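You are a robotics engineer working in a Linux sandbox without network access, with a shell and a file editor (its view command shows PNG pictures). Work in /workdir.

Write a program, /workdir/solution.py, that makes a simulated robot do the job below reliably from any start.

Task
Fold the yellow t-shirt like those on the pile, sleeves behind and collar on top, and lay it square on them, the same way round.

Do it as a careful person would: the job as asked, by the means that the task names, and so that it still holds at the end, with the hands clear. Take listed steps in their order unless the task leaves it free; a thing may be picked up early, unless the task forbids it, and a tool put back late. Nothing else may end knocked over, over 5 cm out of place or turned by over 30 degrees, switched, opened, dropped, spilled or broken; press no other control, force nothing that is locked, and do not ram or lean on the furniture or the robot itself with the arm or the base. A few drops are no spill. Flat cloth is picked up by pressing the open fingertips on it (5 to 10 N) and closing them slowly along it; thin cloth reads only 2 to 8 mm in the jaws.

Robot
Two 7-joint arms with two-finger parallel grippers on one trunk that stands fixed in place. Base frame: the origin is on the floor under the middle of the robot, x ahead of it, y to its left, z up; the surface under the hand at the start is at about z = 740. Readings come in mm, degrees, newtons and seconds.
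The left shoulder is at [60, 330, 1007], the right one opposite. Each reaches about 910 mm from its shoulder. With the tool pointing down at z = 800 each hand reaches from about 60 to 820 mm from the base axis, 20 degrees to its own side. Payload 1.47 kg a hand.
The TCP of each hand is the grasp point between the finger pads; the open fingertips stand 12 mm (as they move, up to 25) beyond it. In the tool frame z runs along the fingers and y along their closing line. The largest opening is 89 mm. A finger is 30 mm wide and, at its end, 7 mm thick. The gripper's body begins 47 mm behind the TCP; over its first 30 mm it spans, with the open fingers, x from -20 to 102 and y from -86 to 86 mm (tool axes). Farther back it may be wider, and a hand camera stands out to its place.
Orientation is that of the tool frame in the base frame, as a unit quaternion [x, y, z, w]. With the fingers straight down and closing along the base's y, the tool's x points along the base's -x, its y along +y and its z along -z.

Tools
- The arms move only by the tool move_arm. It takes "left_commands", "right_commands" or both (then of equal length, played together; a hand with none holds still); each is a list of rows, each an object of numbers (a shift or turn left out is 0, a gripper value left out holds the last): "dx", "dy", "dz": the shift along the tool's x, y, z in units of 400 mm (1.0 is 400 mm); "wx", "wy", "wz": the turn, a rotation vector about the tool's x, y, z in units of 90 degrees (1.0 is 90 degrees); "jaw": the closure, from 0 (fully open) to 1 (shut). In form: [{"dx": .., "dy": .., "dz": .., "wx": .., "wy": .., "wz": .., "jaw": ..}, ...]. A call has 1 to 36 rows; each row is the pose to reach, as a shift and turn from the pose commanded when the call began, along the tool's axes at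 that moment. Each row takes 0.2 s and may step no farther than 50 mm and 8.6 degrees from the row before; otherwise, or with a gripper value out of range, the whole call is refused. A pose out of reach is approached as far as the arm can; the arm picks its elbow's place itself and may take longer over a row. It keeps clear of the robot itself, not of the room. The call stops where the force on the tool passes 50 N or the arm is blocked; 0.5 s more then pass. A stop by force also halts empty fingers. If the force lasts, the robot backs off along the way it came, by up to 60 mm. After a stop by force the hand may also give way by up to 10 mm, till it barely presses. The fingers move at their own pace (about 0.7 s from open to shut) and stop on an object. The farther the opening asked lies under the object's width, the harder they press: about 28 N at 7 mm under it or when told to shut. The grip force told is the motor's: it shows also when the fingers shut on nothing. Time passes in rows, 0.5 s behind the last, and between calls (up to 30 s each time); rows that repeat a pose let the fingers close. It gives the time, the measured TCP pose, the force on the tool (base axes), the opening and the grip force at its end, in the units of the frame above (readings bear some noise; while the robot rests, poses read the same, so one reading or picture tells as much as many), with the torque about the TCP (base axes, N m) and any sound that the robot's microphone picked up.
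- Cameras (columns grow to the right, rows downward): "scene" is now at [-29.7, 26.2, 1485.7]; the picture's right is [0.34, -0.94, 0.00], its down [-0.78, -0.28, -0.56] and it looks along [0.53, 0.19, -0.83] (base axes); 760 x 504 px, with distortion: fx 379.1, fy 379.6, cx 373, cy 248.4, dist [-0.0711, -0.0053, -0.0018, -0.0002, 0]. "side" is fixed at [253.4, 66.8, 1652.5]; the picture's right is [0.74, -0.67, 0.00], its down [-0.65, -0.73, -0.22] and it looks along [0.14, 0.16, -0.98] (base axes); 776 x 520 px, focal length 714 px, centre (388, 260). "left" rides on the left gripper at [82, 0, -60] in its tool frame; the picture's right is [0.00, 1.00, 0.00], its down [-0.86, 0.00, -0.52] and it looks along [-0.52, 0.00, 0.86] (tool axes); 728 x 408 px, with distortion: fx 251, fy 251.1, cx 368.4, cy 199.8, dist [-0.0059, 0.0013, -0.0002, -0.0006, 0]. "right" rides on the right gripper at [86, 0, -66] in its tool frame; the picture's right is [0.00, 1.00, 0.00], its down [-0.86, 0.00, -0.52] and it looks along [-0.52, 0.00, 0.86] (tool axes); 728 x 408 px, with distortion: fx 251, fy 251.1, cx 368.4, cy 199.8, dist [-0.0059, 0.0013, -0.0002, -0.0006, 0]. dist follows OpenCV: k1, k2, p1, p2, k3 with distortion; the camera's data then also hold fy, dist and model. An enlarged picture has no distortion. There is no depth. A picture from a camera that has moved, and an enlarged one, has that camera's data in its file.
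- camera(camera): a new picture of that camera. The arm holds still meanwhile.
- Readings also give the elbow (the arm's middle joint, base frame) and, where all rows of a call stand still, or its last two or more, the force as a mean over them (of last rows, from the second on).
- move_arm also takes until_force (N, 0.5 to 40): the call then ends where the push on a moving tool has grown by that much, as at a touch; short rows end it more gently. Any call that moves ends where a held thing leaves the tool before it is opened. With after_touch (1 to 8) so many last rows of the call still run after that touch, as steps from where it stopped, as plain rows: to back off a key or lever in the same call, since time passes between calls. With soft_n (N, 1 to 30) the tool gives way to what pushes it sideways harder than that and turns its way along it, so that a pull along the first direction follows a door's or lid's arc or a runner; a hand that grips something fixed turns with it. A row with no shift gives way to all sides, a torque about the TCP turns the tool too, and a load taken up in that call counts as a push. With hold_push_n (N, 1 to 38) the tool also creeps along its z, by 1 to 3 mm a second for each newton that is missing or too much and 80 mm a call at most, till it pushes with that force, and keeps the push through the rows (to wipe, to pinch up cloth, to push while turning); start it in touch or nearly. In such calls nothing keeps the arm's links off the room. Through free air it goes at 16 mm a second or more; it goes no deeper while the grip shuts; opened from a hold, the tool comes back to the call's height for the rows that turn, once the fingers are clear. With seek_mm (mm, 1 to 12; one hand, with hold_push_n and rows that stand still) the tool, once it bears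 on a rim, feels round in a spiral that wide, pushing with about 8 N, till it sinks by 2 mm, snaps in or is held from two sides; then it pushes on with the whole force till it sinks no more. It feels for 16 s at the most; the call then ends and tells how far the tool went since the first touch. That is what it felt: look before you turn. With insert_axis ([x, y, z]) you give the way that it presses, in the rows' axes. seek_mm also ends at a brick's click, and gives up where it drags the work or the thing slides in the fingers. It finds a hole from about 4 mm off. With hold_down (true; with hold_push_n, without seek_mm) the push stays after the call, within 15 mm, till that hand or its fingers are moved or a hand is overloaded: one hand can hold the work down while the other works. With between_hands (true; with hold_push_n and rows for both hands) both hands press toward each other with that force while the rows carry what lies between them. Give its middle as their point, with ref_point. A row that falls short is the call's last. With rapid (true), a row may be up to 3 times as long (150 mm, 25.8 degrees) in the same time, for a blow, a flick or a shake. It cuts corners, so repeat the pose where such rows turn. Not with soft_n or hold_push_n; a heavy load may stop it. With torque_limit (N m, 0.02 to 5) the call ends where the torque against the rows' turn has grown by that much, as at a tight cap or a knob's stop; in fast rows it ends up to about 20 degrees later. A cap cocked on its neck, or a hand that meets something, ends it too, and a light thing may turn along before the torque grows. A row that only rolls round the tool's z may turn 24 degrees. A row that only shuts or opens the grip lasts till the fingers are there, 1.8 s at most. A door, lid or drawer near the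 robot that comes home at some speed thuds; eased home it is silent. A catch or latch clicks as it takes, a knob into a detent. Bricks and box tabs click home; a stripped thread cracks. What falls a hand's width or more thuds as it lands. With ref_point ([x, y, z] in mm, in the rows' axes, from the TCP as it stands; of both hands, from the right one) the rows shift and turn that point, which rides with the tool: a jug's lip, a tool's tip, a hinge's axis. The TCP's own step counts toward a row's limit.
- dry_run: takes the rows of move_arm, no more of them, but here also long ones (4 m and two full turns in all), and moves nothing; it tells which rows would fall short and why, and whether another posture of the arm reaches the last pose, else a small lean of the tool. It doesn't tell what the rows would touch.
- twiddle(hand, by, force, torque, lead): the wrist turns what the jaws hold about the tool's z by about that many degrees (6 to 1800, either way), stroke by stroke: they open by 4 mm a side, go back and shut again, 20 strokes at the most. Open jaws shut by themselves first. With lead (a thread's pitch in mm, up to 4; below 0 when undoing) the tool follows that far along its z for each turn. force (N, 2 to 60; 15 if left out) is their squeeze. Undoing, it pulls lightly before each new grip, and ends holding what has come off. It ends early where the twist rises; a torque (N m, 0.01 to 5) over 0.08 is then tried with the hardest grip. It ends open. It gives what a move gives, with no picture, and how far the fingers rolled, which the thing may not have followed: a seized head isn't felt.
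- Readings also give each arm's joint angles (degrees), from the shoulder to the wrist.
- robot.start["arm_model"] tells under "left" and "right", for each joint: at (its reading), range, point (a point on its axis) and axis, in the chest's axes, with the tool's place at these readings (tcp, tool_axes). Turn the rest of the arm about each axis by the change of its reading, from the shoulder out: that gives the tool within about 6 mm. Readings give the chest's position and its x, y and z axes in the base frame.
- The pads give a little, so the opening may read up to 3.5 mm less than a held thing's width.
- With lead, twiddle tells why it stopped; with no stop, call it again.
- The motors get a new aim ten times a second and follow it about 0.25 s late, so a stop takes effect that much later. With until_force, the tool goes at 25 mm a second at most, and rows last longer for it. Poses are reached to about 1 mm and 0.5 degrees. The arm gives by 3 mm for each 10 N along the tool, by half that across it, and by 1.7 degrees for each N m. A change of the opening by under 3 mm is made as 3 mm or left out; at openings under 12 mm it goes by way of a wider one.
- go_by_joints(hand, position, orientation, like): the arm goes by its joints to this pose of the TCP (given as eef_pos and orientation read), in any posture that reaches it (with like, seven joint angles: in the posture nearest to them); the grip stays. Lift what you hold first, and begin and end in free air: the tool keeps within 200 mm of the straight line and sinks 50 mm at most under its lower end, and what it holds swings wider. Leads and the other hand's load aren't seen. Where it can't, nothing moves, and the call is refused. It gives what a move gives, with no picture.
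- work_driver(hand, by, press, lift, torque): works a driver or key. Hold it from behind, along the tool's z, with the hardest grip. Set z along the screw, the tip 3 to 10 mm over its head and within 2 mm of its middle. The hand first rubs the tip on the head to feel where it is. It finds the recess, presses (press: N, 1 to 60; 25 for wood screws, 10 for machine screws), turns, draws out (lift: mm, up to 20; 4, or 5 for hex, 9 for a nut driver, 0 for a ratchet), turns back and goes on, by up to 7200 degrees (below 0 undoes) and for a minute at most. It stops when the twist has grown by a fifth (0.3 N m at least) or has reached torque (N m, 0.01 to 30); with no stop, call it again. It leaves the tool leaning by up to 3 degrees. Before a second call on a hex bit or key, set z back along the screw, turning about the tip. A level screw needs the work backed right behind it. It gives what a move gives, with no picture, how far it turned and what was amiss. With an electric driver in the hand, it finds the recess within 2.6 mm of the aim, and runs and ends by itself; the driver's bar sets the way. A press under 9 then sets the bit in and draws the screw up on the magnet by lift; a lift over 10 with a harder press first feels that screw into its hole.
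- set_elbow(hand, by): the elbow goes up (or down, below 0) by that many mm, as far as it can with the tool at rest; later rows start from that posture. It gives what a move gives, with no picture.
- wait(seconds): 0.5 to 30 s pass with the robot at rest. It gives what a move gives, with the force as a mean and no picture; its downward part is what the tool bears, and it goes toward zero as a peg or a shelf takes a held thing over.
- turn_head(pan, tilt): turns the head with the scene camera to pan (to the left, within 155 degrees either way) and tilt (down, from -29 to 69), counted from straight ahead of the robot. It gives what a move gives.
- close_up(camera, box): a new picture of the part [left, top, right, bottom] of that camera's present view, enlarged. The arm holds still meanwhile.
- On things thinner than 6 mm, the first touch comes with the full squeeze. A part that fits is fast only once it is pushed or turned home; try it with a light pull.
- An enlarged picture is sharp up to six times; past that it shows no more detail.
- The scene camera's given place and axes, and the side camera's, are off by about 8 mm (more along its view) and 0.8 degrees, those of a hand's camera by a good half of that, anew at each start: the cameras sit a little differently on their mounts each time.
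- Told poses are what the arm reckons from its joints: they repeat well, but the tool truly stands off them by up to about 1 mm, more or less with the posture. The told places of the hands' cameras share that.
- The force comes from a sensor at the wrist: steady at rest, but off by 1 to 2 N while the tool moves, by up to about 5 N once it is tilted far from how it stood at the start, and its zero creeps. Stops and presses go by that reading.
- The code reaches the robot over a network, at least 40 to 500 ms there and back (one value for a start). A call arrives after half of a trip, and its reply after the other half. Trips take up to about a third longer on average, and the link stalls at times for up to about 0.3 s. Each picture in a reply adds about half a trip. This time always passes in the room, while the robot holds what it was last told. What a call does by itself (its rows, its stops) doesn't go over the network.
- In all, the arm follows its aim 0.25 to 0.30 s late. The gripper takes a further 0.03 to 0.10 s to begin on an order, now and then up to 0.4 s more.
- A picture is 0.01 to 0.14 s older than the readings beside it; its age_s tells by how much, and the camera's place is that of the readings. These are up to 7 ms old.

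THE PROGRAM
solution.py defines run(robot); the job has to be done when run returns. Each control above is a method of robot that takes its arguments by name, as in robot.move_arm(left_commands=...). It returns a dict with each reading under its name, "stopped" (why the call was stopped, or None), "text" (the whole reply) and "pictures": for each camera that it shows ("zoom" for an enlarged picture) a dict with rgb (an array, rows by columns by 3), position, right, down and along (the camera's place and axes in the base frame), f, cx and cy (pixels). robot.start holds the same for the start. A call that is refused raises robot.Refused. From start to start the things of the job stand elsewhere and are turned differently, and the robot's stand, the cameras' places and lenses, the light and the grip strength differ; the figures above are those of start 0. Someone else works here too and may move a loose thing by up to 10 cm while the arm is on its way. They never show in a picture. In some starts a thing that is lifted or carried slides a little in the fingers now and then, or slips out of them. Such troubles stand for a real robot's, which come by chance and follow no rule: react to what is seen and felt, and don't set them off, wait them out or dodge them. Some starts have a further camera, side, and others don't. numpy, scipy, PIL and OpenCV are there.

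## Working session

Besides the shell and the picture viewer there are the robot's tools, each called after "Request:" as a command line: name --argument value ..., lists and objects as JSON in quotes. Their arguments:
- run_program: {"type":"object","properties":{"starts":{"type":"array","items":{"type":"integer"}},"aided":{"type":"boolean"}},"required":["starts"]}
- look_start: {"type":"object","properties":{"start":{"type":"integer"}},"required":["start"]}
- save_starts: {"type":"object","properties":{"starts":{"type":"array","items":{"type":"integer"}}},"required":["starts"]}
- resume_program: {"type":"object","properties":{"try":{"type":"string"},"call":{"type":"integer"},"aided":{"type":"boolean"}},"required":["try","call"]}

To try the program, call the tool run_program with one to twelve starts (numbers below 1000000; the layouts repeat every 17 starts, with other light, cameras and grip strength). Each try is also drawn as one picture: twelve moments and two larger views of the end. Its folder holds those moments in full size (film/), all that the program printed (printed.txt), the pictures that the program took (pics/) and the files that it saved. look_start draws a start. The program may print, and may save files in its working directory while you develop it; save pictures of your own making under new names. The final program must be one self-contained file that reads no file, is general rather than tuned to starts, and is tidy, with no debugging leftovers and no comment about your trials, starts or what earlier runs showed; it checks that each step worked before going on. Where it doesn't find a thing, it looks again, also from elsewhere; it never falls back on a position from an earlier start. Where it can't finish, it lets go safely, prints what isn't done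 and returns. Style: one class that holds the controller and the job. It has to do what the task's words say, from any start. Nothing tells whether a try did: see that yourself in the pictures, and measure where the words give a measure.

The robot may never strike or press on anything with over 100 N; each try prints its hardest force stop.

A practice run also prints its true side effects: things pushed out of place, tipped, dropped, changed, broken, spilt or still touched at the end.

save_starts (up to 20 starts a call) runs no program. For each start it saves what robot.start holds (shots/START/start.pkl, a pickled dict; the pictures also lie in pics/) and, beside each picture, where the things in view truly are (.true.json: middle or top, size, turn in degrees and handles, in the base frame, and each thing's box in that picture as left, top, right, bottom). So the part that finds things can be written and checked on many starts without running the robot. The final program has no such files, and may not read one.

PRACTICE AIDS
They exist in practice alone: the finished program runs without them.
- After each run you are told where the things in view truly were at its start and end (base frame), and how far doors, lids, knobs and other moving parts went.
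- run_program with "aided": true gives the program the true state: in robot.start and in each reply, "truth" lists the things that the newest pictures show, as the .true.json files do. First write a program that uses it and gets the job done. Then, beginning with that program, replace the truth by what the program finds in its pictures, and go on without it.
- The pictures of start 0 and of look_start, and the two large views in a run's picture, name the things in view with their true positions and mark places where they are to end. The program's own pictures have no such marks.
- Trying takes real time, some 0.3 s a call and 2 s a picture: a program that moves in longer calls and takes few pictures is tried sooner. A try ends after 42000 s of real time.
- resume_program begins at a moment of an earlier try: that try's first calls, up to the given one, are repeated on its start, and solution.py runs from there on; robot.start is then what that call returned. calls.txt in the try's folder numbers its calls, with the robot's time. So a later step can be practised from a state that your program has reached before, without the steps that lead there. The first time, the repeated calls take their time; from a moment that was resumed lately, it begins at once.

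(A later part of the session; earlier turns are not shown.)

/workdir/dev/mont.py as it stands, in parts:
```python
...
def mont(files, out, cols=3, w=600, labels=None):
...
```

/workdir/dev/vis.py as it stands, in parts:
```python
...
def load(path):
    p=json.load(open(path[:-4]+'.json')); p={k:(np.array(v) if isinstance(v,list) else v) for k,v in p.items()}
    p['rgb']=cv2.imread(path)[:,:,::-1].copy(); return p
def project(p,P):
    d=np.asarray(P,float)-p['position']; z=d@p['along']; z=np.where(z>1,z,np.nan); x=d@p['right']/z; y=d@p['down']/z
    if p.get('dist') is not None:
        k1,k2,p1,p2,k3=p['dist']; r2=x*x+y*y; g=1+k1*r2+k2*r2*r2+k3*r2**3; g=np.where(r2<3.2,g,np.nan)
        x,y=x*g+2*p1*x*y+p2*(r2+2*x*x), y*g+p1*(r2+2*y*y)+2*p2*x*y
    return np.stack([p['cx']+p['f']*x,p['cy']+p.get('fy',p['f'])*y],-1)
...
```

Request:
run_program --starts '[0,1,2,3,4,5,7,8,10,12,13,16]' --aided true

```text
start 0: the program ran to its end; ended at 108 s after 55 calls; force stops 0; side effects: none; picture: runs/006_start0/film.png
truly, at the start (base frame, mm): yellow t-shirt middle [432.0, 152.0, 770.0], its own corners (two of the hem, then the upper outer ends) [[400.0, 146.0, 751.0], [424.0, 136.0, 741.0], [473.0, 57.0, 741.0], [430.0, 255.0, 742.0]], the middle of its top edge [481.0, 160.0, 742.0], 22% lying open; folded yellow t-shirt middle [392.0, 465.0, 771.0], turned -89.0 degrees; folded yellow t-shirt middle [402.0, 469.0, 750.0], turned -91.0 degrees
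truly, at the end (base frame, mm): yellow t-shirt middle [590.0, -390.0, 773.0], its own corners (two of the hem, then the upper outer ends) [[659.0, -327.0, 745.0], [580.0, -362.0, 741.0], [612.0, -446.0, 741.0], [584.0, -307.0, 777.0]], the middle of its top edge [647.0, -434.0, 775.0], 18% lying open; folded yellow t-shirt middle [392.0, 465.0, 771.0], turned -89.0 degrees; folded yellow t-shirt middle [402.0, 469.0, 750.0], turned -91.0 degrees

start 1: the program ran to its end; ended at 128 s after 55 calls; force stops 0; side effects: none; picture: runs/006_start1/film.png
truly, at the start (base frame, mm): yellow t-shirt middle [574.0, -35.0, 770.0], its own corners (two of the hem, then the upper outer ends) [[542.0, -43.0, 751.0], [566.0, -52.0, 741.0], [617.0, -130.0, 741.0], [569.0, 67.0, 742.0]], the middle of its top edge [623.0, -26.0, 742.0], 22% lying open; folded yellow t-shirt middle [542.0, 216.0, 771.0], turned -89.0 degrees; folded yellow t-shirt middle [552.0, 220.0, 750.0], turned -91.0 degrees
truly, at the end (base frame, mm): yellow t-shirt middle [604.0, 69.0, 759.0], its own corners (two of the hem, then the upper outer ends) [[627.0, 29.0, 742.0], [794.0, 53.0, 742.0], [759.0, 157.0, 741.0], [394.0, 36.0, 741.0]], the middle of its top edge [611.0, 8.0, 773.0], 34% lying open; folded yellow t-shirt middle [542.0, 216.0, 771.0], turned -89.0 degrees; folded yellow t-shirt middle [552.0, 220.0, 750.0], turned -91.0 degrees

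start 2: the program ran to its end; ended at 110 s after 55 calls; force stops 0; side effects: none; picture: runs/006_start2/film.png
truly, at the start (base frame, mm): yellow t-shirt middle [517.0, -100.0, 770.0], its own corners (two of the hem, then the upper outer ends) [[485.0, -109.0, 751.0], [509.0, -117.0, 741.0], [564.0, -193.0, 741.0], [506.0, 2.0, 742.0]], the middle of its top edge [564.0, -89.0, 742.0], 22% lying open; folded yellow t-shirt middle [442.0, 215.0, 771.0], turned -89.0 degrees; folded yellow t-shirt middle [452.0, 220.0, 750.0], turned -91.0 degrees
truly, at the end (base frame, mm): yellow t-shirt middle [500.0, 30.0, 756.0], its own corners (two of the hem, then the upper outer ends) [[696.0, 6.0, 742.0], [634.0, -13.0, 742.0], [364.0, 53.0, 741.0], [560.0, 112.0, 741.0]], the middle of its top edge [334.0, 87.0, 744.0], 41% lying open; folded yellow t-shirt middle [442.0, 215.0, 771.0], turned -89.0 degrees; folded yellow t-shirt middle [452.0, 220.0, 750.0], turned -91.0 degrees

start 3: the program ran to its end; ended at 110 s after 55 calls; force stops 0; side effects: none; picture: runs/006_start3/film.png
truly, at the start (base frame, mm): yellow t-shirt middle [523.0, -96.0, 770.0], its own corners (two of the hem, then the upper outer ends) [[493.0, -111.0, 751.0], [519.0, -114.0, 741.0], [587.0, -178.0, 741.0], [493.0, 2.0, 742.0]], the middle of its top edge [567.0, -76.0, 742.0], 22% lying open; folded yellow t-shirt middle [442.0, 215.0, 771.0], turned -89.0 degrees; folded yellow t-shirt middle [452.0, 220.0, 750.0], turned -91.0 degrees
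truly, at the end (base frame, mm): yellow t-shirt middle [481.0, 49.0, 757.0], its own corners (two of the hem, then the upper outer ends) [[641.0, 135.0, 742.0], [681.0, 69.0, 742.0], [507.0, -36.0, 744.0], [476.0, -1.0, 779.0]], the middle of its top edge [288.0, 49.0, 742.0], 35% lying open; folded yellow t-shirt middle [442.0, 215.0, 771.0], turned -89.0 degrees; folded yellow t-shirt middle [452.0, 220.0, 750.0], turned -91.0 degrees

start 4: the program ran to its end; ended at 116 s after 55 calls; force stops 0; side effects: none; picture: runs/006_start4/film.png
truly, at the start (base frame, mm): yellow t-shirt middle [602.0, -45.0, 770.0], its own corners (two of the hem, then the upper outer ends) [[569.0, -47.0, 751.0], [591.0, -60.0, 741.0], [628.0, -146.0, 741.0], [615.0, 57.0, 742.0]], the middle of its top edge [651.0, -45.0, 742.0], 22% lying open; folded yellow t-shirt middle [492.0, 266.0, 771.0], turned -89.0 degrees; folded yellow t-shirt middle [502.0, 270.0, 750.0], turned -91.0 degrees
truly, at the end (base frame, mm): yellow t-shirt middle [528.0, 68.0, 756.0], its own corners (two of the hem, then the upper outer ends) [[667.0, 127.0, 742.0], [711.0, 66.0, 750.0], [513.0, 109.0, 792.0], [563.0, -55.0, 753.0]], the middle of its top edge [371.0, 64.0, 759.0], 37% lying open; folded yellow t-shirt middle [492.0, 266.0, 771.0], turned -89.0 degrees; folded yellow t-shirt middle [502.0, 270.0, 750.0], turned -91.0 degrees

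start 5: the program ran to its end; ended at 115 s after 55 calls; force stops 0; side effects: none; picture: runs/006_start5/film.png
truly, at the start (base frame, mm): yellow t-shirt middle [469.0, -100.0, 770.0], its own corners (two of the hem, then the upper outer ends) [[436.0, -100.0, 751.0], [457.0, -114.0, 741.0], [491.0, -202.0, 741.0], [486.0, 1.0, 742.0]], the middle of its top edge [518.0, -102.0, 742.0], 22% lying open; folded yellow t-shirt middle [442.0, 215.0, 771.0], turned -89.0 degrees; folded yellow t-shirt middle [452.0, 220.0, 750.0], turned -91.0 degrees
truly, at the end (base frame, mm): yellow t-shirt middle [527.0, 33.0, 758.0], its own corners (two of the hem, then the upper outer ends) [[526.0, 100.0, 754.0], [314.0, 73.0, 743.0], [532.0, 97.0, 747.0], [649.0, -75.0, 749.0]], the middle of its top edge [563.0, 105.0, 742.0], 34% lying open; folded yellow t-shirt middle [442.0, 215.0, 771.0], turned -89.0 degrees; folded yellow t-shirt middle [452.0, 220.0, 750.0], turned -91.0 degrees

start 7: the program ran to its end; ended at 120 s after 55 calls; force stops 0; side effects: none; picture: runs/006_start7/film.png
truly, at the start (base frame, mm): yellow t-shirt middle [386.0, -69.0, 770.0], its own corners (two of the hem, then the upper outer ends) [[361.0, -91.0, 751.0], [387.0, -87.0, 741.0], [470.0, -129.0, 741.0], [329.0, 17.0, 742.0]], the middle of its top edge [423.0, -37.0, 742.0], 22% lying open; folded yellow t-shirt middle [392.0, 215.0, 771.0], turned -89.0 degrees; folded yellow t-shirt middle [402.0, 220.0, 750.0], turned -91.0 degrees
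truly, at the end (base frame, mm): yellow t-shirt middle [522.0, 25.0, 760.0], its own corners (two of the hem, then the upper outer ends) [[411.0, 33.0, 767.0], [405.0, 90.0, 756.0], [660.0, 84.0, 752.0], [546.0, 7.0, 741.0]], the middle of its top edge [639.0, -4.0, 742.0], 31% lying open; folded yellow t-shirt middle [392.0, 215.0, 771.0], turned -89.0 degrees; folded yellow t-shirt middle [402.0, 220.0, 750.0], turned -91.0 degrees

start 8: the program ran to its end; ended at 111 s after 55 calls; force stops 0; side effects: none; picture: runs/006_start8/film.png
truly, at the start (base frame, mm): yellow t-shirt middle [533.0, 65.0, 770.0], its own corners (two of the hem, then the upper outer ends) [[502.0, 56.0, 751.0], [526.0, 48.0, 741.0], [582.0, -27.0, 741.0], [522.0, 167.0, 742.0]], the middle of its top edge [581.0, 77.0, 742.0], 22% lying open; folded yellow t-shirt middle [442.0, 365.0, 771.0], turned -89.0 degrees; folded yellow t-shirt middle [452.0, 370.0, 750.0], turned -91.0 degrees
truly, at the end (base frame, mm): yellow t-shirt middle [544.0, 47.0, 759.0], its own corners (two of the hem, then the upper outer ends) [[672.0, 43.0, 742.0], [589.0, 91.0, 760.0], [288.0, 77.0, 751.0], [729.0, 9.0, 741.0]], the middle of its top edge [532.0, 123.0, 752.0], 33% lying open; folded yellow t-shirt middle [442.0, 365.0, 771.0], turned -89.0 degrees; folded yellow t-shirt middle [452.0, 370.0, 750.0], turned -91.0 degrees

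start 10: the program ran to its end; ended at 146 s after 55 calls; force stops 0; side effects: none; picture: runs/006_start10/film.png
truly, at the start (base frame, mm): yellow t-shirt middle [599.0, -4.0, 770.0], its own corners (two of the hem, then the upper outer ends) [[571.0, -22.0, 751.0], [597.0, -22.0, 741.0], [673.0, -76.0, 741.0], [556.0, 90.0, 742.0]], the middle of its top edge [640.0, 22.0, 742.0], 22% lying open; folded yellow t-shirt middle [592.0, 266.0, 771.0], turned -89.0 degrees; folded yellow t-shirt middle [602.0, 270.0, 750.0], turned -91.0 degrees
truly, at the end (base frame, mm): yellow t-shirt middle [602.0, 187.0, 785.0], its own corners (two of the hem, then the upper outer ends) [[772.0, 180.0, 741.0], [765.0, 246.0, 742.0], [519.0, 198.0, 783.0], [622.0, 155.0, 783.0]], the middle of its top edge [448.0, 138.0, 743.0], 28% lying open; folded yellow t-shirt middle [592.0, 266.0, 771.0], turned -89.0 degrees; folded yellow t-shirt middle [602.0, 270.0, 750.0], turned -91.0 degrees

start 12: the program ran to its end; ended at 100 s after 55 calls; force stops 0; side effects: none; picture: runs/006_start12/film.png
truly, at the start (base frame, mm): yellow t-shirt middle [477.0, 24.0, 770.0], its own corners (two of the hem, then the upper outer ends) [[448.0, 7.0, 751.0], [474.0, 6.0, 741.0], [548.0, -51.0, 741.0], [438.0, 119.0, 742.0]], the middle of its top edge [519.0, 48.0, 742.0], 22% lying open; folded yellow t-shirt middle [492.0, 266.0, 771.0], turned -89.0 degrees; folded yellow t-shirt middle [502.0, 270.0, 750.0], turned -91.0 degrees
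truly, at the end (base frame, mm): yellow t-shirt middle [531.0, 71.0, 755.0], its own corners (two of the hem, then the upper outer ends) [[729.0, 80.0, 742.0], [631.0, 101.0, 751.0], [473.0, 132.0, 742.0], [619.0, 118.0, 762.0]], the middle of its top edge [370.0, 111.0, 747.0], 35% lying open; folded yellow t-shirt middle [492.0, 266.0, 771.0], turned -89.0 degrees; folded yellow t-shirt middle [502.0, 270.0, 750.0], turned -91.0 degrees

start 13: the program crashed; ended at 54 s after 26 calls; force stops 0; side effects: tee is still touched; picture: runs/006_start13/film.png
truly, at the start (base frame, mm): yellow t-shirt middle [519.0, -68.0, 770.0], its own corners (two of the hem, then the upper outer ends) [[486.0, -77.0, 751.0], [511.0, -85.0, 741.0], [564.0, -161.0, 741.0], [510.0, 34.0, 742.0]], the middle of its top edge [566.0, -58.0, 742.0], 22% lying open; folded yellow t-shirt middle [392.0, 215.0, 771.0], turned -89.0 degrees; folded yellow t-shirt middle [402.0, 220.0, 750.0], turned -91.0 degrees
truly, at the end (base frame, mm): yellow t-shirt middle [456.0, -374.0, 756.0], its own corners (two of the hem, then the upper outer ends) [[509.0, -325.0, 782.0], [446.0, -209.0, 742.0], [498.0, -183.0, 741.0], [412.0, -520.0, 760.0]], the middle of its top edge [504.0, -341.0, 766.0], 34% lying open; folded yellow t-shirt middle [392.0, 215.0, 771.0], turned -89.0 degrees; folded yellow t-shirt middle [402.0, 220.0, 750.0], turned -91.0 degrees
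Traceback (most recent call last):
  File "solution.py", line 16, in run
    b.pinch('right',g,azim(v)+90,20 if it==0 else opening,hover=35 if it==0 else 25,tol=90)
    ~~~~~~~^^^^^^^^^^^^^^^^^^^^^^^^^^^^^^^^^^^^^^^^^^^^^^^^^^^^^^^^^^^^^^^^^^^^^^^^^^^^^^^^
  File "/workdir/dev/lib2.py", line 99, in pinch
    s.play({h:[(p,R,j)]+[(p,R,j+(1-j)*k/3) for k in(1,2,3)]+[(p,R,1)]},'close')
    ~~~~~~^^^^^^^^^^^^^^^^^^^^^^^^^^^^^^^^^^^^^^^^^^^^^^^^^^^^^^^^^^^^^^^^^^^^^
  File "/workdir/dev/lib.py", line 55, in play
    r = s.call('move_arm', note, **cmd, **kw)
  File "/workdir/dev/lib.py", line 29, in call
    r = getattr(s.r, name)(**kw); s.n += 1
Refused: the controller broke the call off; the robot may have moved

start 16: the program ran to its end; ended at 119 s after 55 calls; force stops 0; side effects: none; picture: runs/006_start16/film.png
truly, at the start (base frame, mm): yellow t-shirt middle [582.0, -29.0, 770.0], its own corners (two of the hem, then the upper outer ends) [[549.0, -31.0, 751.0], [572.0, -44.0, 741.0], [610.0, -129.0, 741.0], [592.0, 73.0, 742.0]], the middle of its top edge [631.0, -28.0, 742.0], 22% lying open; folded yellow t-shirt middle [592.0, 265.0, 771.0], turned -89.0 degrees; folded yellow t-shirt middle [602.0, 269.0, 750.0], turned -91.0 degrees
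truly, at the end (base frame, mm): yellow t-shirt middle [618.0, 129.0, 764.0], its own corners (two of the hem, then the upper outer ends) [[722.0, 101.0, 749.0], [694.0, 181.0, 751.0], [514.0, 68.0, 754.0], [763.0, 127.0, 741.0]], the middle of its top edge [552.0, 48.0, 742.0], 32% lying open; folded yellow t-shirt middle [592.0, 265.0, 771.0], turned -89.0 degrees
```

```bash
cd /workdir; cat > dev/views.py <<'EOF'
import sys,glob,pickle,os; sys.path.insert(0,'/workdir/dev')
from vis import *; from mont import mont
def show(f):
    p,t,st=pickle.load(open(f,'rb')); im=p['rgb'][:,:,::-1].copy()
    sh=[x for x in (t or []) if x['name']=='yellow t-shirt']
    if sh:
        for P,c,l in zip(sh[0]['own_corners']+[sh[0]['neck']],[(255,0,0),(255,0,0),(0,0,255),(0,0,255),(0,200,0)],'01SSn'):
            u=project(p,P)
            if np.isfinite(u).all(): cv2.circle(im,(int(u[0]),int(u[1])),5,c,-1)
    return im
if __name__=='__main__':
    fs=[f for pat in sys.argv[3:] for f in sorted(glob.glob(pat),key=lambda f:(int(f.split('start')[1].split('/')[0]),f))]
    mont([show(f) for f in fs],'/workdir/dev/view/m.png',int(sys.argv[1]),int(sys.argv[2]),[f.split('/')[1][9:]+' '+os.path.basename(f)[:-4] for f in fs])
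EOF
for d in runs/006*; do echo $d $(grep -E "^var|^rope|^tip|touch height" $d/log.txt | cut -c1-60 | sed -E 's/([0-9]\.[0-9])[0-9]+/\1/g') $(grep -o "wall [0-9]*/[0-9]*" $d/log.txt | tail -1); done; python3 dev/views.py 4 480 'runs/006*/v03_rope.pkl'
```

```text
runs/006_start0 var 0 touch height 7.2 rope 372.7 [ 467.3 -156.3] [-0.3 0.9] touch height 4.0 rope 390.9 [ 403.2 -139.7] [-0.3 0.9] touch height 6.0 rope 373.7 [ 461.3 -155. ] [-0.1 1. ] touch height 2.6 tip [ 553.2 -336.8] [ 0.8 -0.6] hem in right span 516.9 touch height 4.7 wall 2/1938
runs/006_start1 var 3 touch height 3.9 rope 371.9 [ 588.9 -217.4] [0.6 0.8] touch height 1.9 rope 433.0 [ 507.5 -151.5] [-0.4 0.9] touch height 2.6 rope 346.0 [ 580.5 -243.4] [0.7 0.7] touch height -1.0 tip [734.2 10.4] [ 1. -0.2] hem in left span 468.3 touch height 1.3 wall 1/2590
runs/006_start10 var 3 touch height 3.8 rope 363.9 [ 613.5 -172.1] [0.5 0.9] touch height 2.1 rope 451.5 [525.6 -83.9] [-0.1 1. ] touch height 2.0 rope 452.0 [684.1 -93.6] [0.5 0.9] touch height -0.5 tip [801.6 152.6] [0.7 0.7] hem in left span 622.1 touch height 5.5 wall 2/2661
runs/006_start12 var 1 touch height 3.5 rope 325.4 [ 510.2 -210.7] [0.2 1. ] touch height 4.9 rope 371.6 [ 433.4 -162.3] [-0.3 1. ] touch height 2.8 rope 401.3 [ 457.8 -133.8] [0.2 1. ] touch height 3.6 tip [708.1 94.9] [ 1. -0.] hem in left span 545.1 touch height 4.9 wall 2/2120
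runs/006_start13 var 3 touch height 4.0 rope 400.5 [ 494.7 -185.3] [0.3 1. ] touch height 2.3 wall 53/490
runs/006_start16 var 1 touch height 3.7 rope 390.6 [ 564.4 -141.9] [-0.1 1. ] touch height 2.9 rope 393.6 [ 598. -144.1] [0.4 0.9] touch height 1.9 rope 421.4 [ 473.7 -121.8] [-0.4 0.9] touch height 2.9 tip [774.4 55.5] [ 1. -0.1] hem in left span 505.2 touch height 4.1 wall 2/2484
runs/006_start2 var 1 touch height 3.4 rope 362.8 [ 434.4 -220. ] [-0.3 1. ] touch height 4.2 rope 357.7 [ 382.8 -234. ] [-0.1 1. ] touch height 4.0 rope 389.8 [ 357.3 -205.9] [-0.8 0.6] touch height 2.7 tip [659.2 76. ] [0.9 0.3] hem in left span 535.4 touch height 3.1 wall 2/2327
runs/006_start3 var 3 touch height 4.0 rope 372.3 [ 362.1 -224.5] [-0.7 0.7] touch height 3.2 rope 367.9 [ 438.6 -218.6] [0.2 1. ] touch height 3.0 rope 395.5 [ 427.3 -191.1] [0.3 1. ] touch height 2.5 tip [665.5 -23. ] [1. 0.2] hem in left span 472.3 touch height 4.1 wall 2/2363
runs/006_start4 var 1 touch height 4.6 rope 323.6 [ 392.3 -220.6] [-0.6 0.8] touch height 6.3 rope 352.5 [ 455.3 -183. ] [-0.1 1. ] touch height 4.3 rope 356.2 [ 498.7 -176.7] [0.2 1. ] touch height 7.1 tip [690. 118.8] [1. 0.1] hem in left span 519.5 touch height 3.3 wall 2/2433
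runs/006_start5 var 1 touch height 4.1 rope 374.7 [ 472.9 -210.1] [0.3 0.9] touch height 3.3 rope 426.0 [ 438.9 -158.4] [0.1 1. ] touch height 5.3 rope 459.3 [ 390.3 -129.4] [-0.5 0.9] touch height 2.7 tip [662. 21.6] [1. 0.3] hem in left span 547.7 touch height 4.3 wall 2/2243
runs/006_start7 var 1 touch height 5.7 rope 423.6 [ 524.3 -168.5] [0.3 0.9] touch height 2.6 rope 455.7 [ 383. -135.6] [-0.5 0.9] touch height 2.5 rope 361.8 [ 491. -227.7] [0.3 0.9] touch height 4.3 tip [620.9 78.8] [0.9 0.5] hem in left span 488.0 touch height 3.1 wall 2/2477
runs/006_start8 var 2 touch height 3.8 rope 334.1 [ 444.7 -195.7] [0.2 1. ] touch height 6.2 rope 360.4 [ 459.7 -173. ] [0.3 1. ] touch height 4.9 rope 350.9 [ 379.2 -187.3] [-0.3 1. ] touch height 7.1 tip [649.9 122. ] [0.9 0.5] hem in left span 492.4 touch height 0.1 wall 2/2270
```

View /workdir/dev/view/m.png

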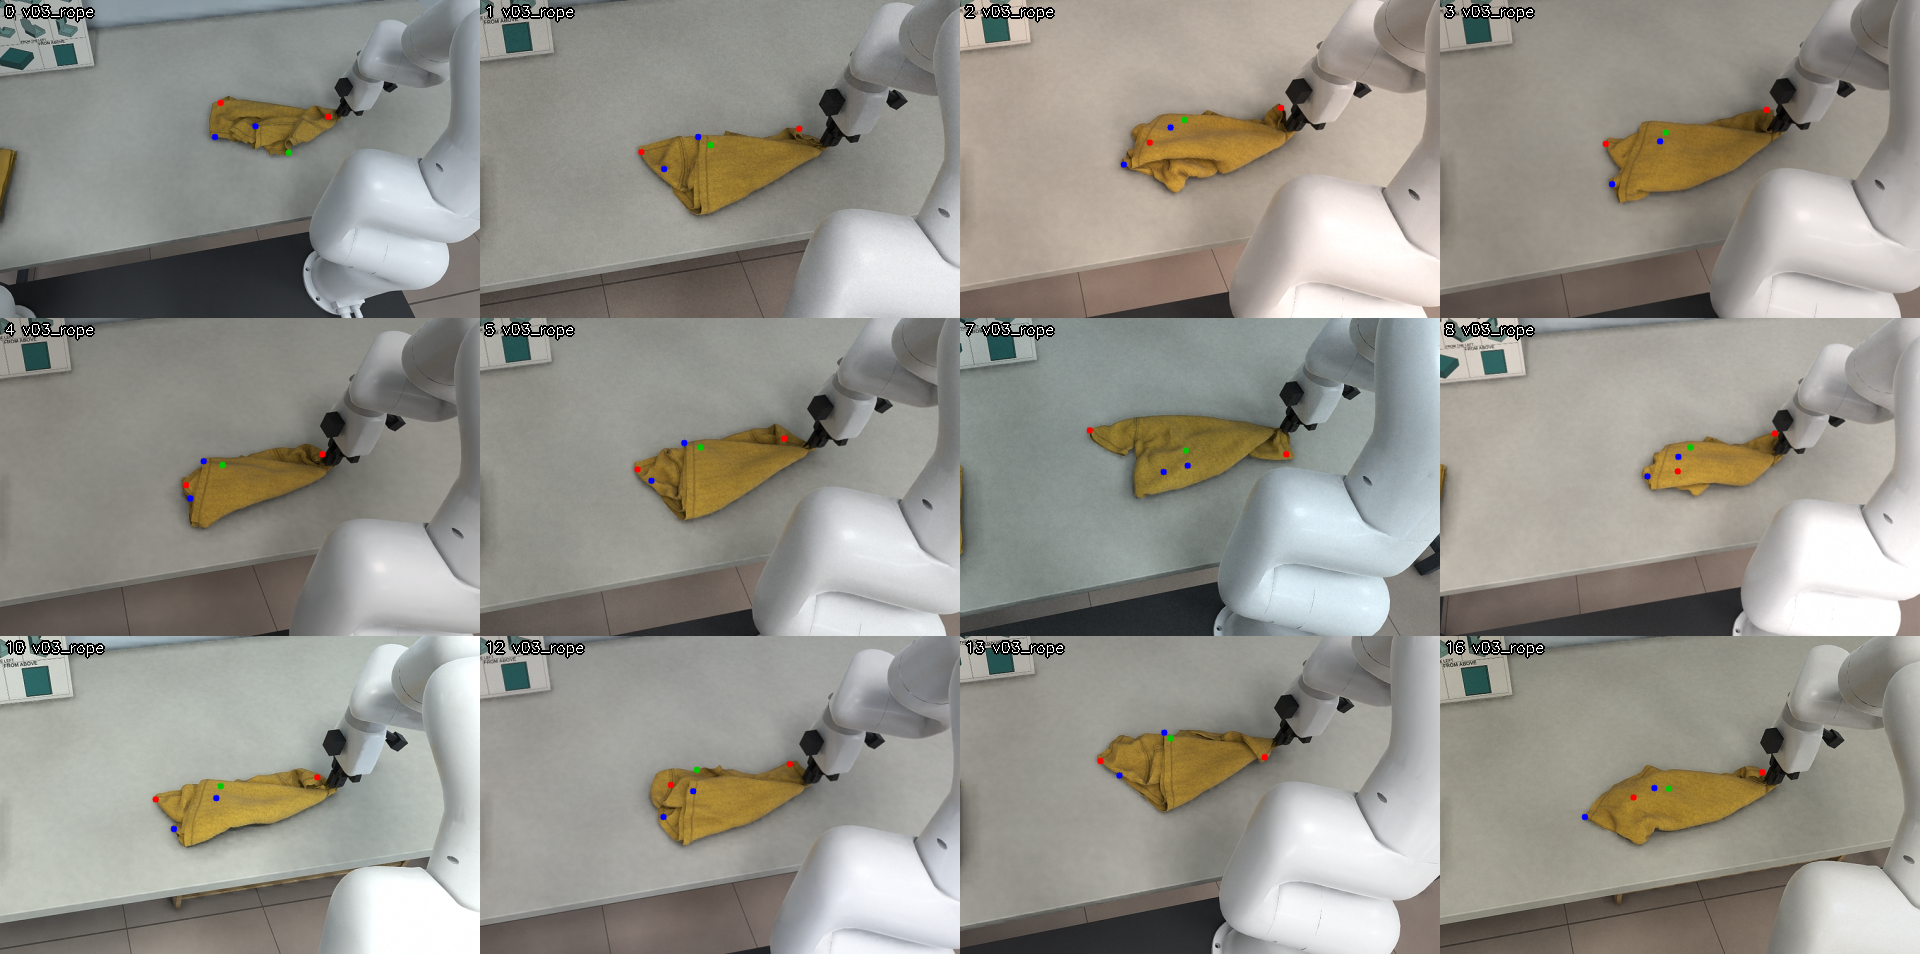

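```bash
cd /workdir; python3 dev/views.py 6 320 'runs/006*start[1257]/v0[2-7]*.pkl' 'runs/006*start1[06]/v0[2-7]*.pkl'; grep -A60 "^cal" runs/006_start1/log.txt | grep -v like | cut -c1-210
```

```text
cal [ 1.3  4.8  0.3  0.3  0.3 -0.1] [0.2 0.2 0.5 0.3 0.8 0.2]
#14 move_arm  wall 5/42 t=15.4 stop=None []
      l [332.7, 480.1, 1044.9] F [0.2, 0.0, -0.2] gap 26.7 0.1 q [0, -36, -22, 134, -13, 81, 4]
      r [330.0, -618.5, 1045.0] F [0.1, 0.1, 0.0] gap 26.5 0.0 q [-21, -18, -22, 121, -7, 76, -21]
#15 close_up  wall 1/43 t=None stop=None 
      truth [[542, -43, 751], [566, -52, 741], [617, -130, 741], [569, 67, 742]] [623.0, -26.0, 742.0] 0.22 top 844.0
   pinch right [490.9  41.4] az -9.472130304518487 lean 0
#16 move_arm approach wall 7/50 t=18.6 stop=None []
      r [491.2, 40.6, 800.6] F [-0.1, 0.0, 0.1] gap 20.5 0.1 q [19, 33, 25, 103, -18, 47, 62]
#17 move_arm touch wall 42/92 t=20.8 stop=stopped in row 8 (right hand): the force on the tool changed by as muc []
      r [491.2, 40.9, 768.5] F [0.0, 0.1, 1.5] gap 20.5 0.1 q [20, 37, 23, 104, -19, 44, 63]
   touch height 3.9002462272677576
#18 move_arm close wall 220/312 t=27.6 stop=None []
      r [491.6, 40.7, 767.6] F [-0.2, -0.3, 3.6] gap 2.4 28.2 q [20, 37, 23, 104, -20, 43, 63]
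#19 move_arm lift wall 96/408 t=30.8 stop=None []
      r [506.3, 24.1, 1393.7] F [0.3, -0.2, -2.4] gap 2.4 27.5 q [10, -4, 26, 74, 4, 59, 46]
#20 close_up  wall 3/411 t=None stop=None 
      truth [[559, 65, 1108], [517, 6, 950], [569, 38, 942], [499, 67, 1317]] [571.0, 40.0, 1125.0] 0.12 top 1384.0
#21 move_arm lay rope wall 143/555 t=35.1 stop=None []
      r [523.3, -583.4, 790.7] F [-0.3, 0.0, -0.2] gap 2.4 27.6 q [-23, 25, -6, 115, 4, 39, 58]
#22 close_up  wall 5/560 t=None stop=None 
      truth [[573, -321, 782], [534, -243, 742], [585, -208, 743], [560, -533, 779]] [554.0, -343.0, 773.0] 0.32 top 793.0
rope 371.90236518956476 [ 588.9 -217.4] [0.6 0.8]
#23 move_arm release wall 51/611 t=37.9 stop=None []
      r [523.6, -583.9, 893.0] F [0.1, 0.0, 0.2] gap 40.5 0.1 q [-22, 15, -8, 111, 2, 54, 60]
   pinch right [ 588.9 -217.4] az 55.884905461092956 lean 0
#24 move_arm approach wall 6/616 t=40.4 stop=None []
      r [589.8, -216.8, 791.1] F [0.1, 0.1, 0.3] gap 40.5 0.0 q [-5, 29, 18, 111, -12, 42, -35]
#25 move_arm touch wall 41/657 t=42.4 stop=stopped in row 6 (right hand): the force on the tool changed by as muc []
      r [589.9, -217.4, 766.5] F [-0.1, 0.0, 1.3] gap 40.5 0.8 q [-6, 32, 19, 111, -15, 40, -33]
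   touch height 1.9000491812128075
#26 move_arm close wall 267/925 t=49.5 stop=None []
      r [590.4, -217.4, 766.9] F [0.2, 0.6, 4.8] gap 4.3 7.8 q [-6, 32, 19, 111, -15, 40, -34]
#27 move_arm lift wall 78/1003 t=52.2 stop=None []
      r [503.7, 26.4, 1391.8] F [0.3, -0.3, -2.1] gap 4.3 7.7 q [-2, -5, 37, 75, 6, 58, -20]
#28 close_up  wall 3/1006 t=None stop=None 
      truth [[547, 37, 872], [522, -54, 1040], [520, 42, 1379], [490, 38, 900]] [486.0, 88.0, 1133.0] 0.12 top 1392.0
#29 move_arm lay rope wall 130/1136 t=56.5 stop=None []
      r [520.7, -584.2, 792.6] F [-0.1, -0.1, 0.0] gap 4.1 6.4 q [-36, 25, 7, 115, -5, 40, 65]
#30 close_up  wall 3/1139 t=None stop=None 
      truth [[546, -152, 743], [513, -309, 745], [521, -593, 767], [427, -179, 744]] [592.0, -344.0, 755.0] 0.39 top 794.0
rope 433.0470219055133 [ 507.5 -151.5] [-0.4  0.9]
#31 move_arm release wall 30/1170 t=59.4 stop=None []
      r [519.0, -585.4, 892.4] F [0.1, -0.1, 0.3] gap 40.0 0.1 q [-36, 15, 7, 111, -3, 54, 63]
   pinch right [ 507.5 -151.5] az -67.97224406666726 lean 0
#32 move_arm approach wall 5/1174 t=62.0 stop=None []
      r [509.8, -152.1, 792.3] F [-0.1, -0.2, 0.2] gap 40.0 0.1 q [-6, 21, 28, 125, -16, 37, 101]
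#33 move_arm touch wall 36/1210 t=64.2 stop=stopped in row 6 (right hand): the force on the tool changed by as muc []
      r [510.5, -152.0, 767.2] F [0.1, -0.2, 1.7] gap 40.5 0.4 q [-4, 24, 26, 125, -18, 34, 103]
   touch height 2.6004915816640732
#34 move_arm close wall 207/1417 t=71.4 stop=None []
      r [509.6, -151.9, 767.2] F [-0.9, -0.5, 4.7] gap 4.3 5.1 q [-4, 24, 26, 125, -18, 34, 103]
#35 move_arm lift wall 83/1500 t=74.8 stop=None []
      r [507.1, 25.1, 1392.7] F [0.5, -0.3, -2.1] gap 4.3 4.2 q [-4, -4, 39, 74, 5, 59, 104]
#36 close_up  wall 2/1502 t=None stop=None 
      truth [[539, 48, 1382], [562, 67, 1177], [582, 7, 919], [589, 55, 1035]] [495.0, -1.0, 961.0] 0.1 top 1389.0
#37 move_arm lay rope wall 77/1580 t=78.6 stop=None []
      r [520.6, -584.2, 789.6] F [0.1, 0.0, 0.2] gap 4.3 5.0 q [-30, 25, 1, 115, -1, 40, 61]
#38 close_up  wall 3/1583 t=None stop=None 
      truth [[528, -575, 763], [627, -456, 748], [544, -253, 741], [612, -281, 746]] [466.0, -262.0, 752.0] 0.34 top 804.0
rope 346.0561922415021 [ 580.5 -243.4] [0.7 0.7]
```

View /workdir/dev/view/m.png

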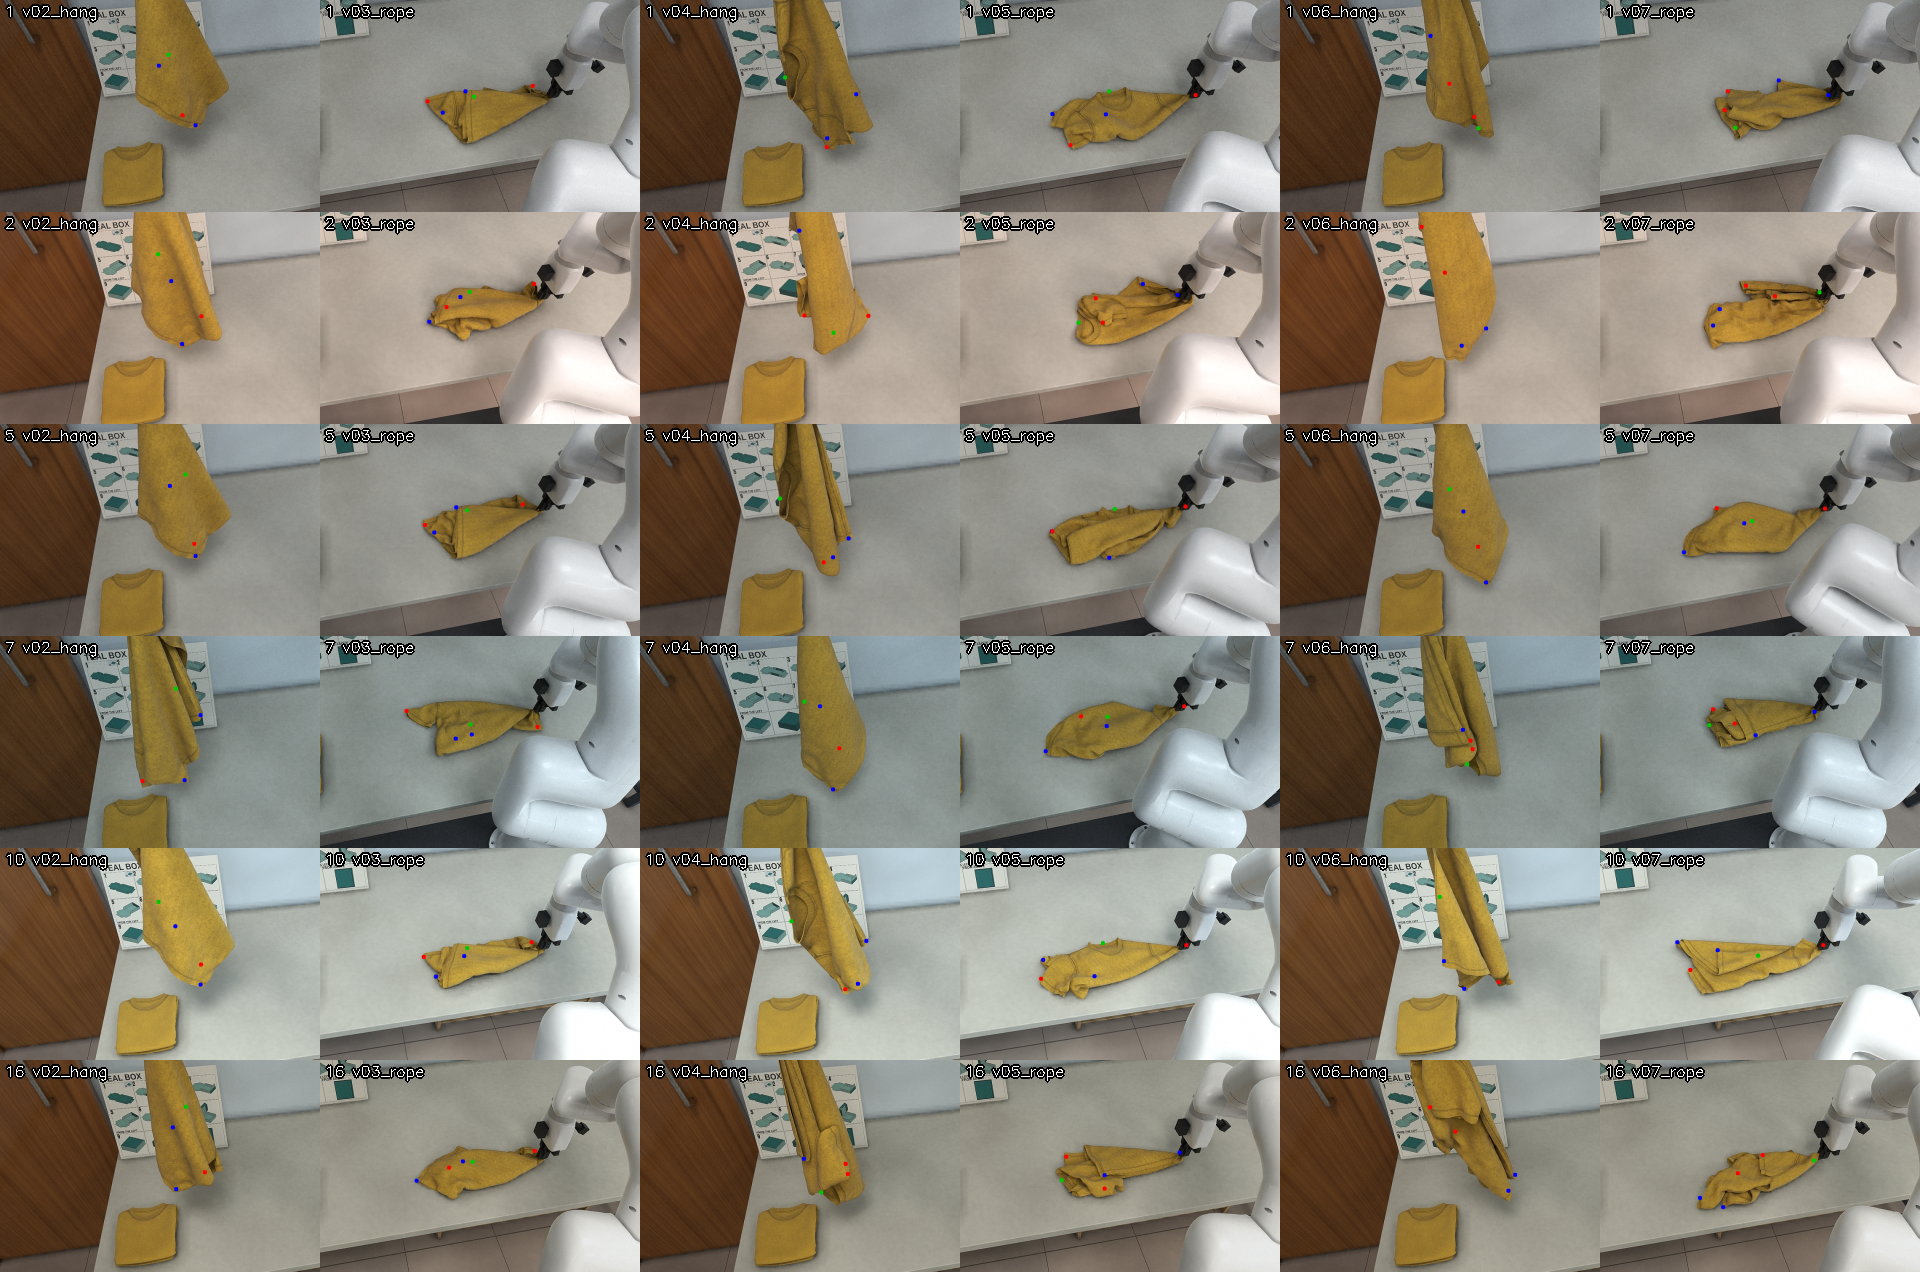

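```bash
cd /workdir; for d in runs/006*; do echo $d $(grep -A1 -E "move_arm (close|lay rope)" $d/log.txt | grep -oE "gap [0-9.]+ [0-9.]+" | sed 's/gap //; s/ /\//' ) ; done; grep -h "stop=" runs/006*/log.txt | grep -v "stop=None \(\[\]\)\?$" | grep -v "changed by as muc \[\]" | cut -c1-260 | head -20; tail -5 runs/006_start13/log.txt | cut -c1-200; tail -3 runs/006_start13/calls.txt
```

```text
runs/006_start0 2.7/28.0 2.4/28.1 2.1/27.5 2.1/27.7 2.4/27.9 2.4/27.9 0.0/23.1 1.5/23.3
runs/006_start1 2.4/28.2 2.4/27.6 4.3/7.8 4.1/6.4 4.3/5.1 4.3/5.0 4.1/3.5 5.9/8.5
runs/006_start10 2.3/21.8 2.3/22.0 4.7/5.6 3.9/4.1 5.1/3.9 3.1/21.5 2.3/22.0 4.7/6.1
runs/006_start12 2.4/24.1 2.4/23.7 4.0/23.7 3.2/23.7 3.6/23.7 3.2/23.9 3.2/23.7 3.2/23.9
runs/006_start13 2.2/25.6 2.2/25.7
runs/006_start16 2.1/23.2 2.1/22.5 2.7/11.4 2.3/10.7 3.6/8.7 3.1/7.4 3.6/5.7 2.7/8.4
runs/006_start2 2.1/28.0 2.1/28.6 3.9/27.7 3.6/27.7 3.1/7.6 2.9/6.8 4.4/28.5 2.9/9.4
runs/006_start3 2.4/20.9 2.4/21.2 4.4/5.9 3.1/4.7 3.7/21.3 3.7/20.9 6.1/8.9 3.7/20.5
runs/006_start4 2.3/28.1 1.9/27.7 2.3/28.5 2.3/27.9 3.0/9.6 2.7/9.4 2.7/10.1 6.8/4.4
runs/006_start5 2.0/26.5 2.0/26.9 3.2/26.7 3.2/27.0 4.0/6.7 3.6/6.3 2.9/9.5 0.0/22.2
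runs/006_start7 2.4/28.1 2.0/27.9 3.2/27.5 3.2/27.8 2.4/7.7 2.4/6.5 7.2/3.8 3.2/28.1
runs/006_start8 2.3/25.3 2.3/24.8 5.3/27.9 4.4/28.2 5.3/27.8 4.8/27.9 2.3/26.7 3.2/10.5
#41 move_arm touch wall 35/1537 t=79.9 stop=stopped in row 6 (left hand): the force on the tool changed by as much []
#53 move_arm lay sleeves wall 58/1910 t=104.1 stop=stopped in row 9 (right hand): the held thing left the tool; the comma []
#41 move_arm touch wall 42/1677 t=85.3 stop=stopped in row 6 (left hand): the force on the tool changed by as much []
#49 move_arm touch wall 55/2164 t=106.1 stop=stopped in row 6 (left hand): the force on the tool changed by as much []
#41 move_arm touch wall 56/1896 t=104.5 stop=stopped in row 6 (left hand): the force on the tool changed by as much []
#49 move_arm touch wall 55/2323 t=124.9 stop=stopped in row 6 (left hand): the force on the tool changed by as much []
#41 move_arm touch wall 32/1469 t=71.4 stop=stopped in row 6 (left hand): the force on the tool changed by as much []
#49 move_arm touch wall 49/1789 t=87.2 stop=stopped in row 6 (left hand): the force on the tool changed by as much []
#41 move_arm touch wall 40/1553 t=79.2 stop=stopped in row 6 (left hand): the force on the tool changed by as much []
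#49 move_arm touch wall 52/2048 t=100.0 stop=stopped in row 6 (left hand): the force on the tool changed by as much []
#41 move_arm touch wall 32/1550 t=76.2 stop=stopped in row 6 (left hand): the force on the tool changed by as much []
#49 move_arm touch wall 49/1920 t=91.8 stop=stopped in row 6 (left hand): the force on the tool changed by as much []
#41 move_arm touch wall 25/1543 t=76.4 stop=stopped in row 6 (left hand): the force on the tool changed by as much []
#49 move_arm touch wall 50/2025 t=96.0 stop=stopped in row 6 (left hand): the force on the tool changed by as much []
#41 move_arm touch wall 38/1539 t=76.2 stop=stopped in row 6 (left hand): the force on the tool changed by as much []
#49 move_arm touch wall 52/2018 t=97.2 stop=stopped in row 6 (left hand): the force on the tool changed by as much []
#41 move_arm touch wall 28/1596 t=80.6 stop=stopped in row 6 (left hand): the force on the tool changed by as much []
#49 move_arm touch wall 57/2081 t=101.2 stop=stopped in row 6 (left hand): the force on the tool changed by as much []
#41 move_arm touch wall 45/1559 t=82.5 stop=stopped in row 6 (left hand): the force on the tool changed by as much []
#49 move_arm touch wall 33/2239 t=107.2 stop=stopped in row 6 (left hand): the force on the tool changed by as much []
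#24 move_arm approach wall 10/437 t=36.6 stop=None []
      r [495.2, -184.5, 789.0] F [-0.4, 0.4, 0.5] gap 40.0 0.0 q [1, 16, 17, 131, -8, 35, -50]
#25 move_arm touch wall 53/490 t=38.5 stop=stopped in row 6 (right hand): the force on the tool changed by as muc []
      r [496.1, -185.4, 766.9] F [-0.1, 0.5, 1.4] gap 40.0 0.1 q [2, 19, 16, 131, -10, 31, -49]
   touch height 2.3003934103761594
23 34.0 s move_arm
24 36.6 s move_arm
25 38.5 s move_arm
```

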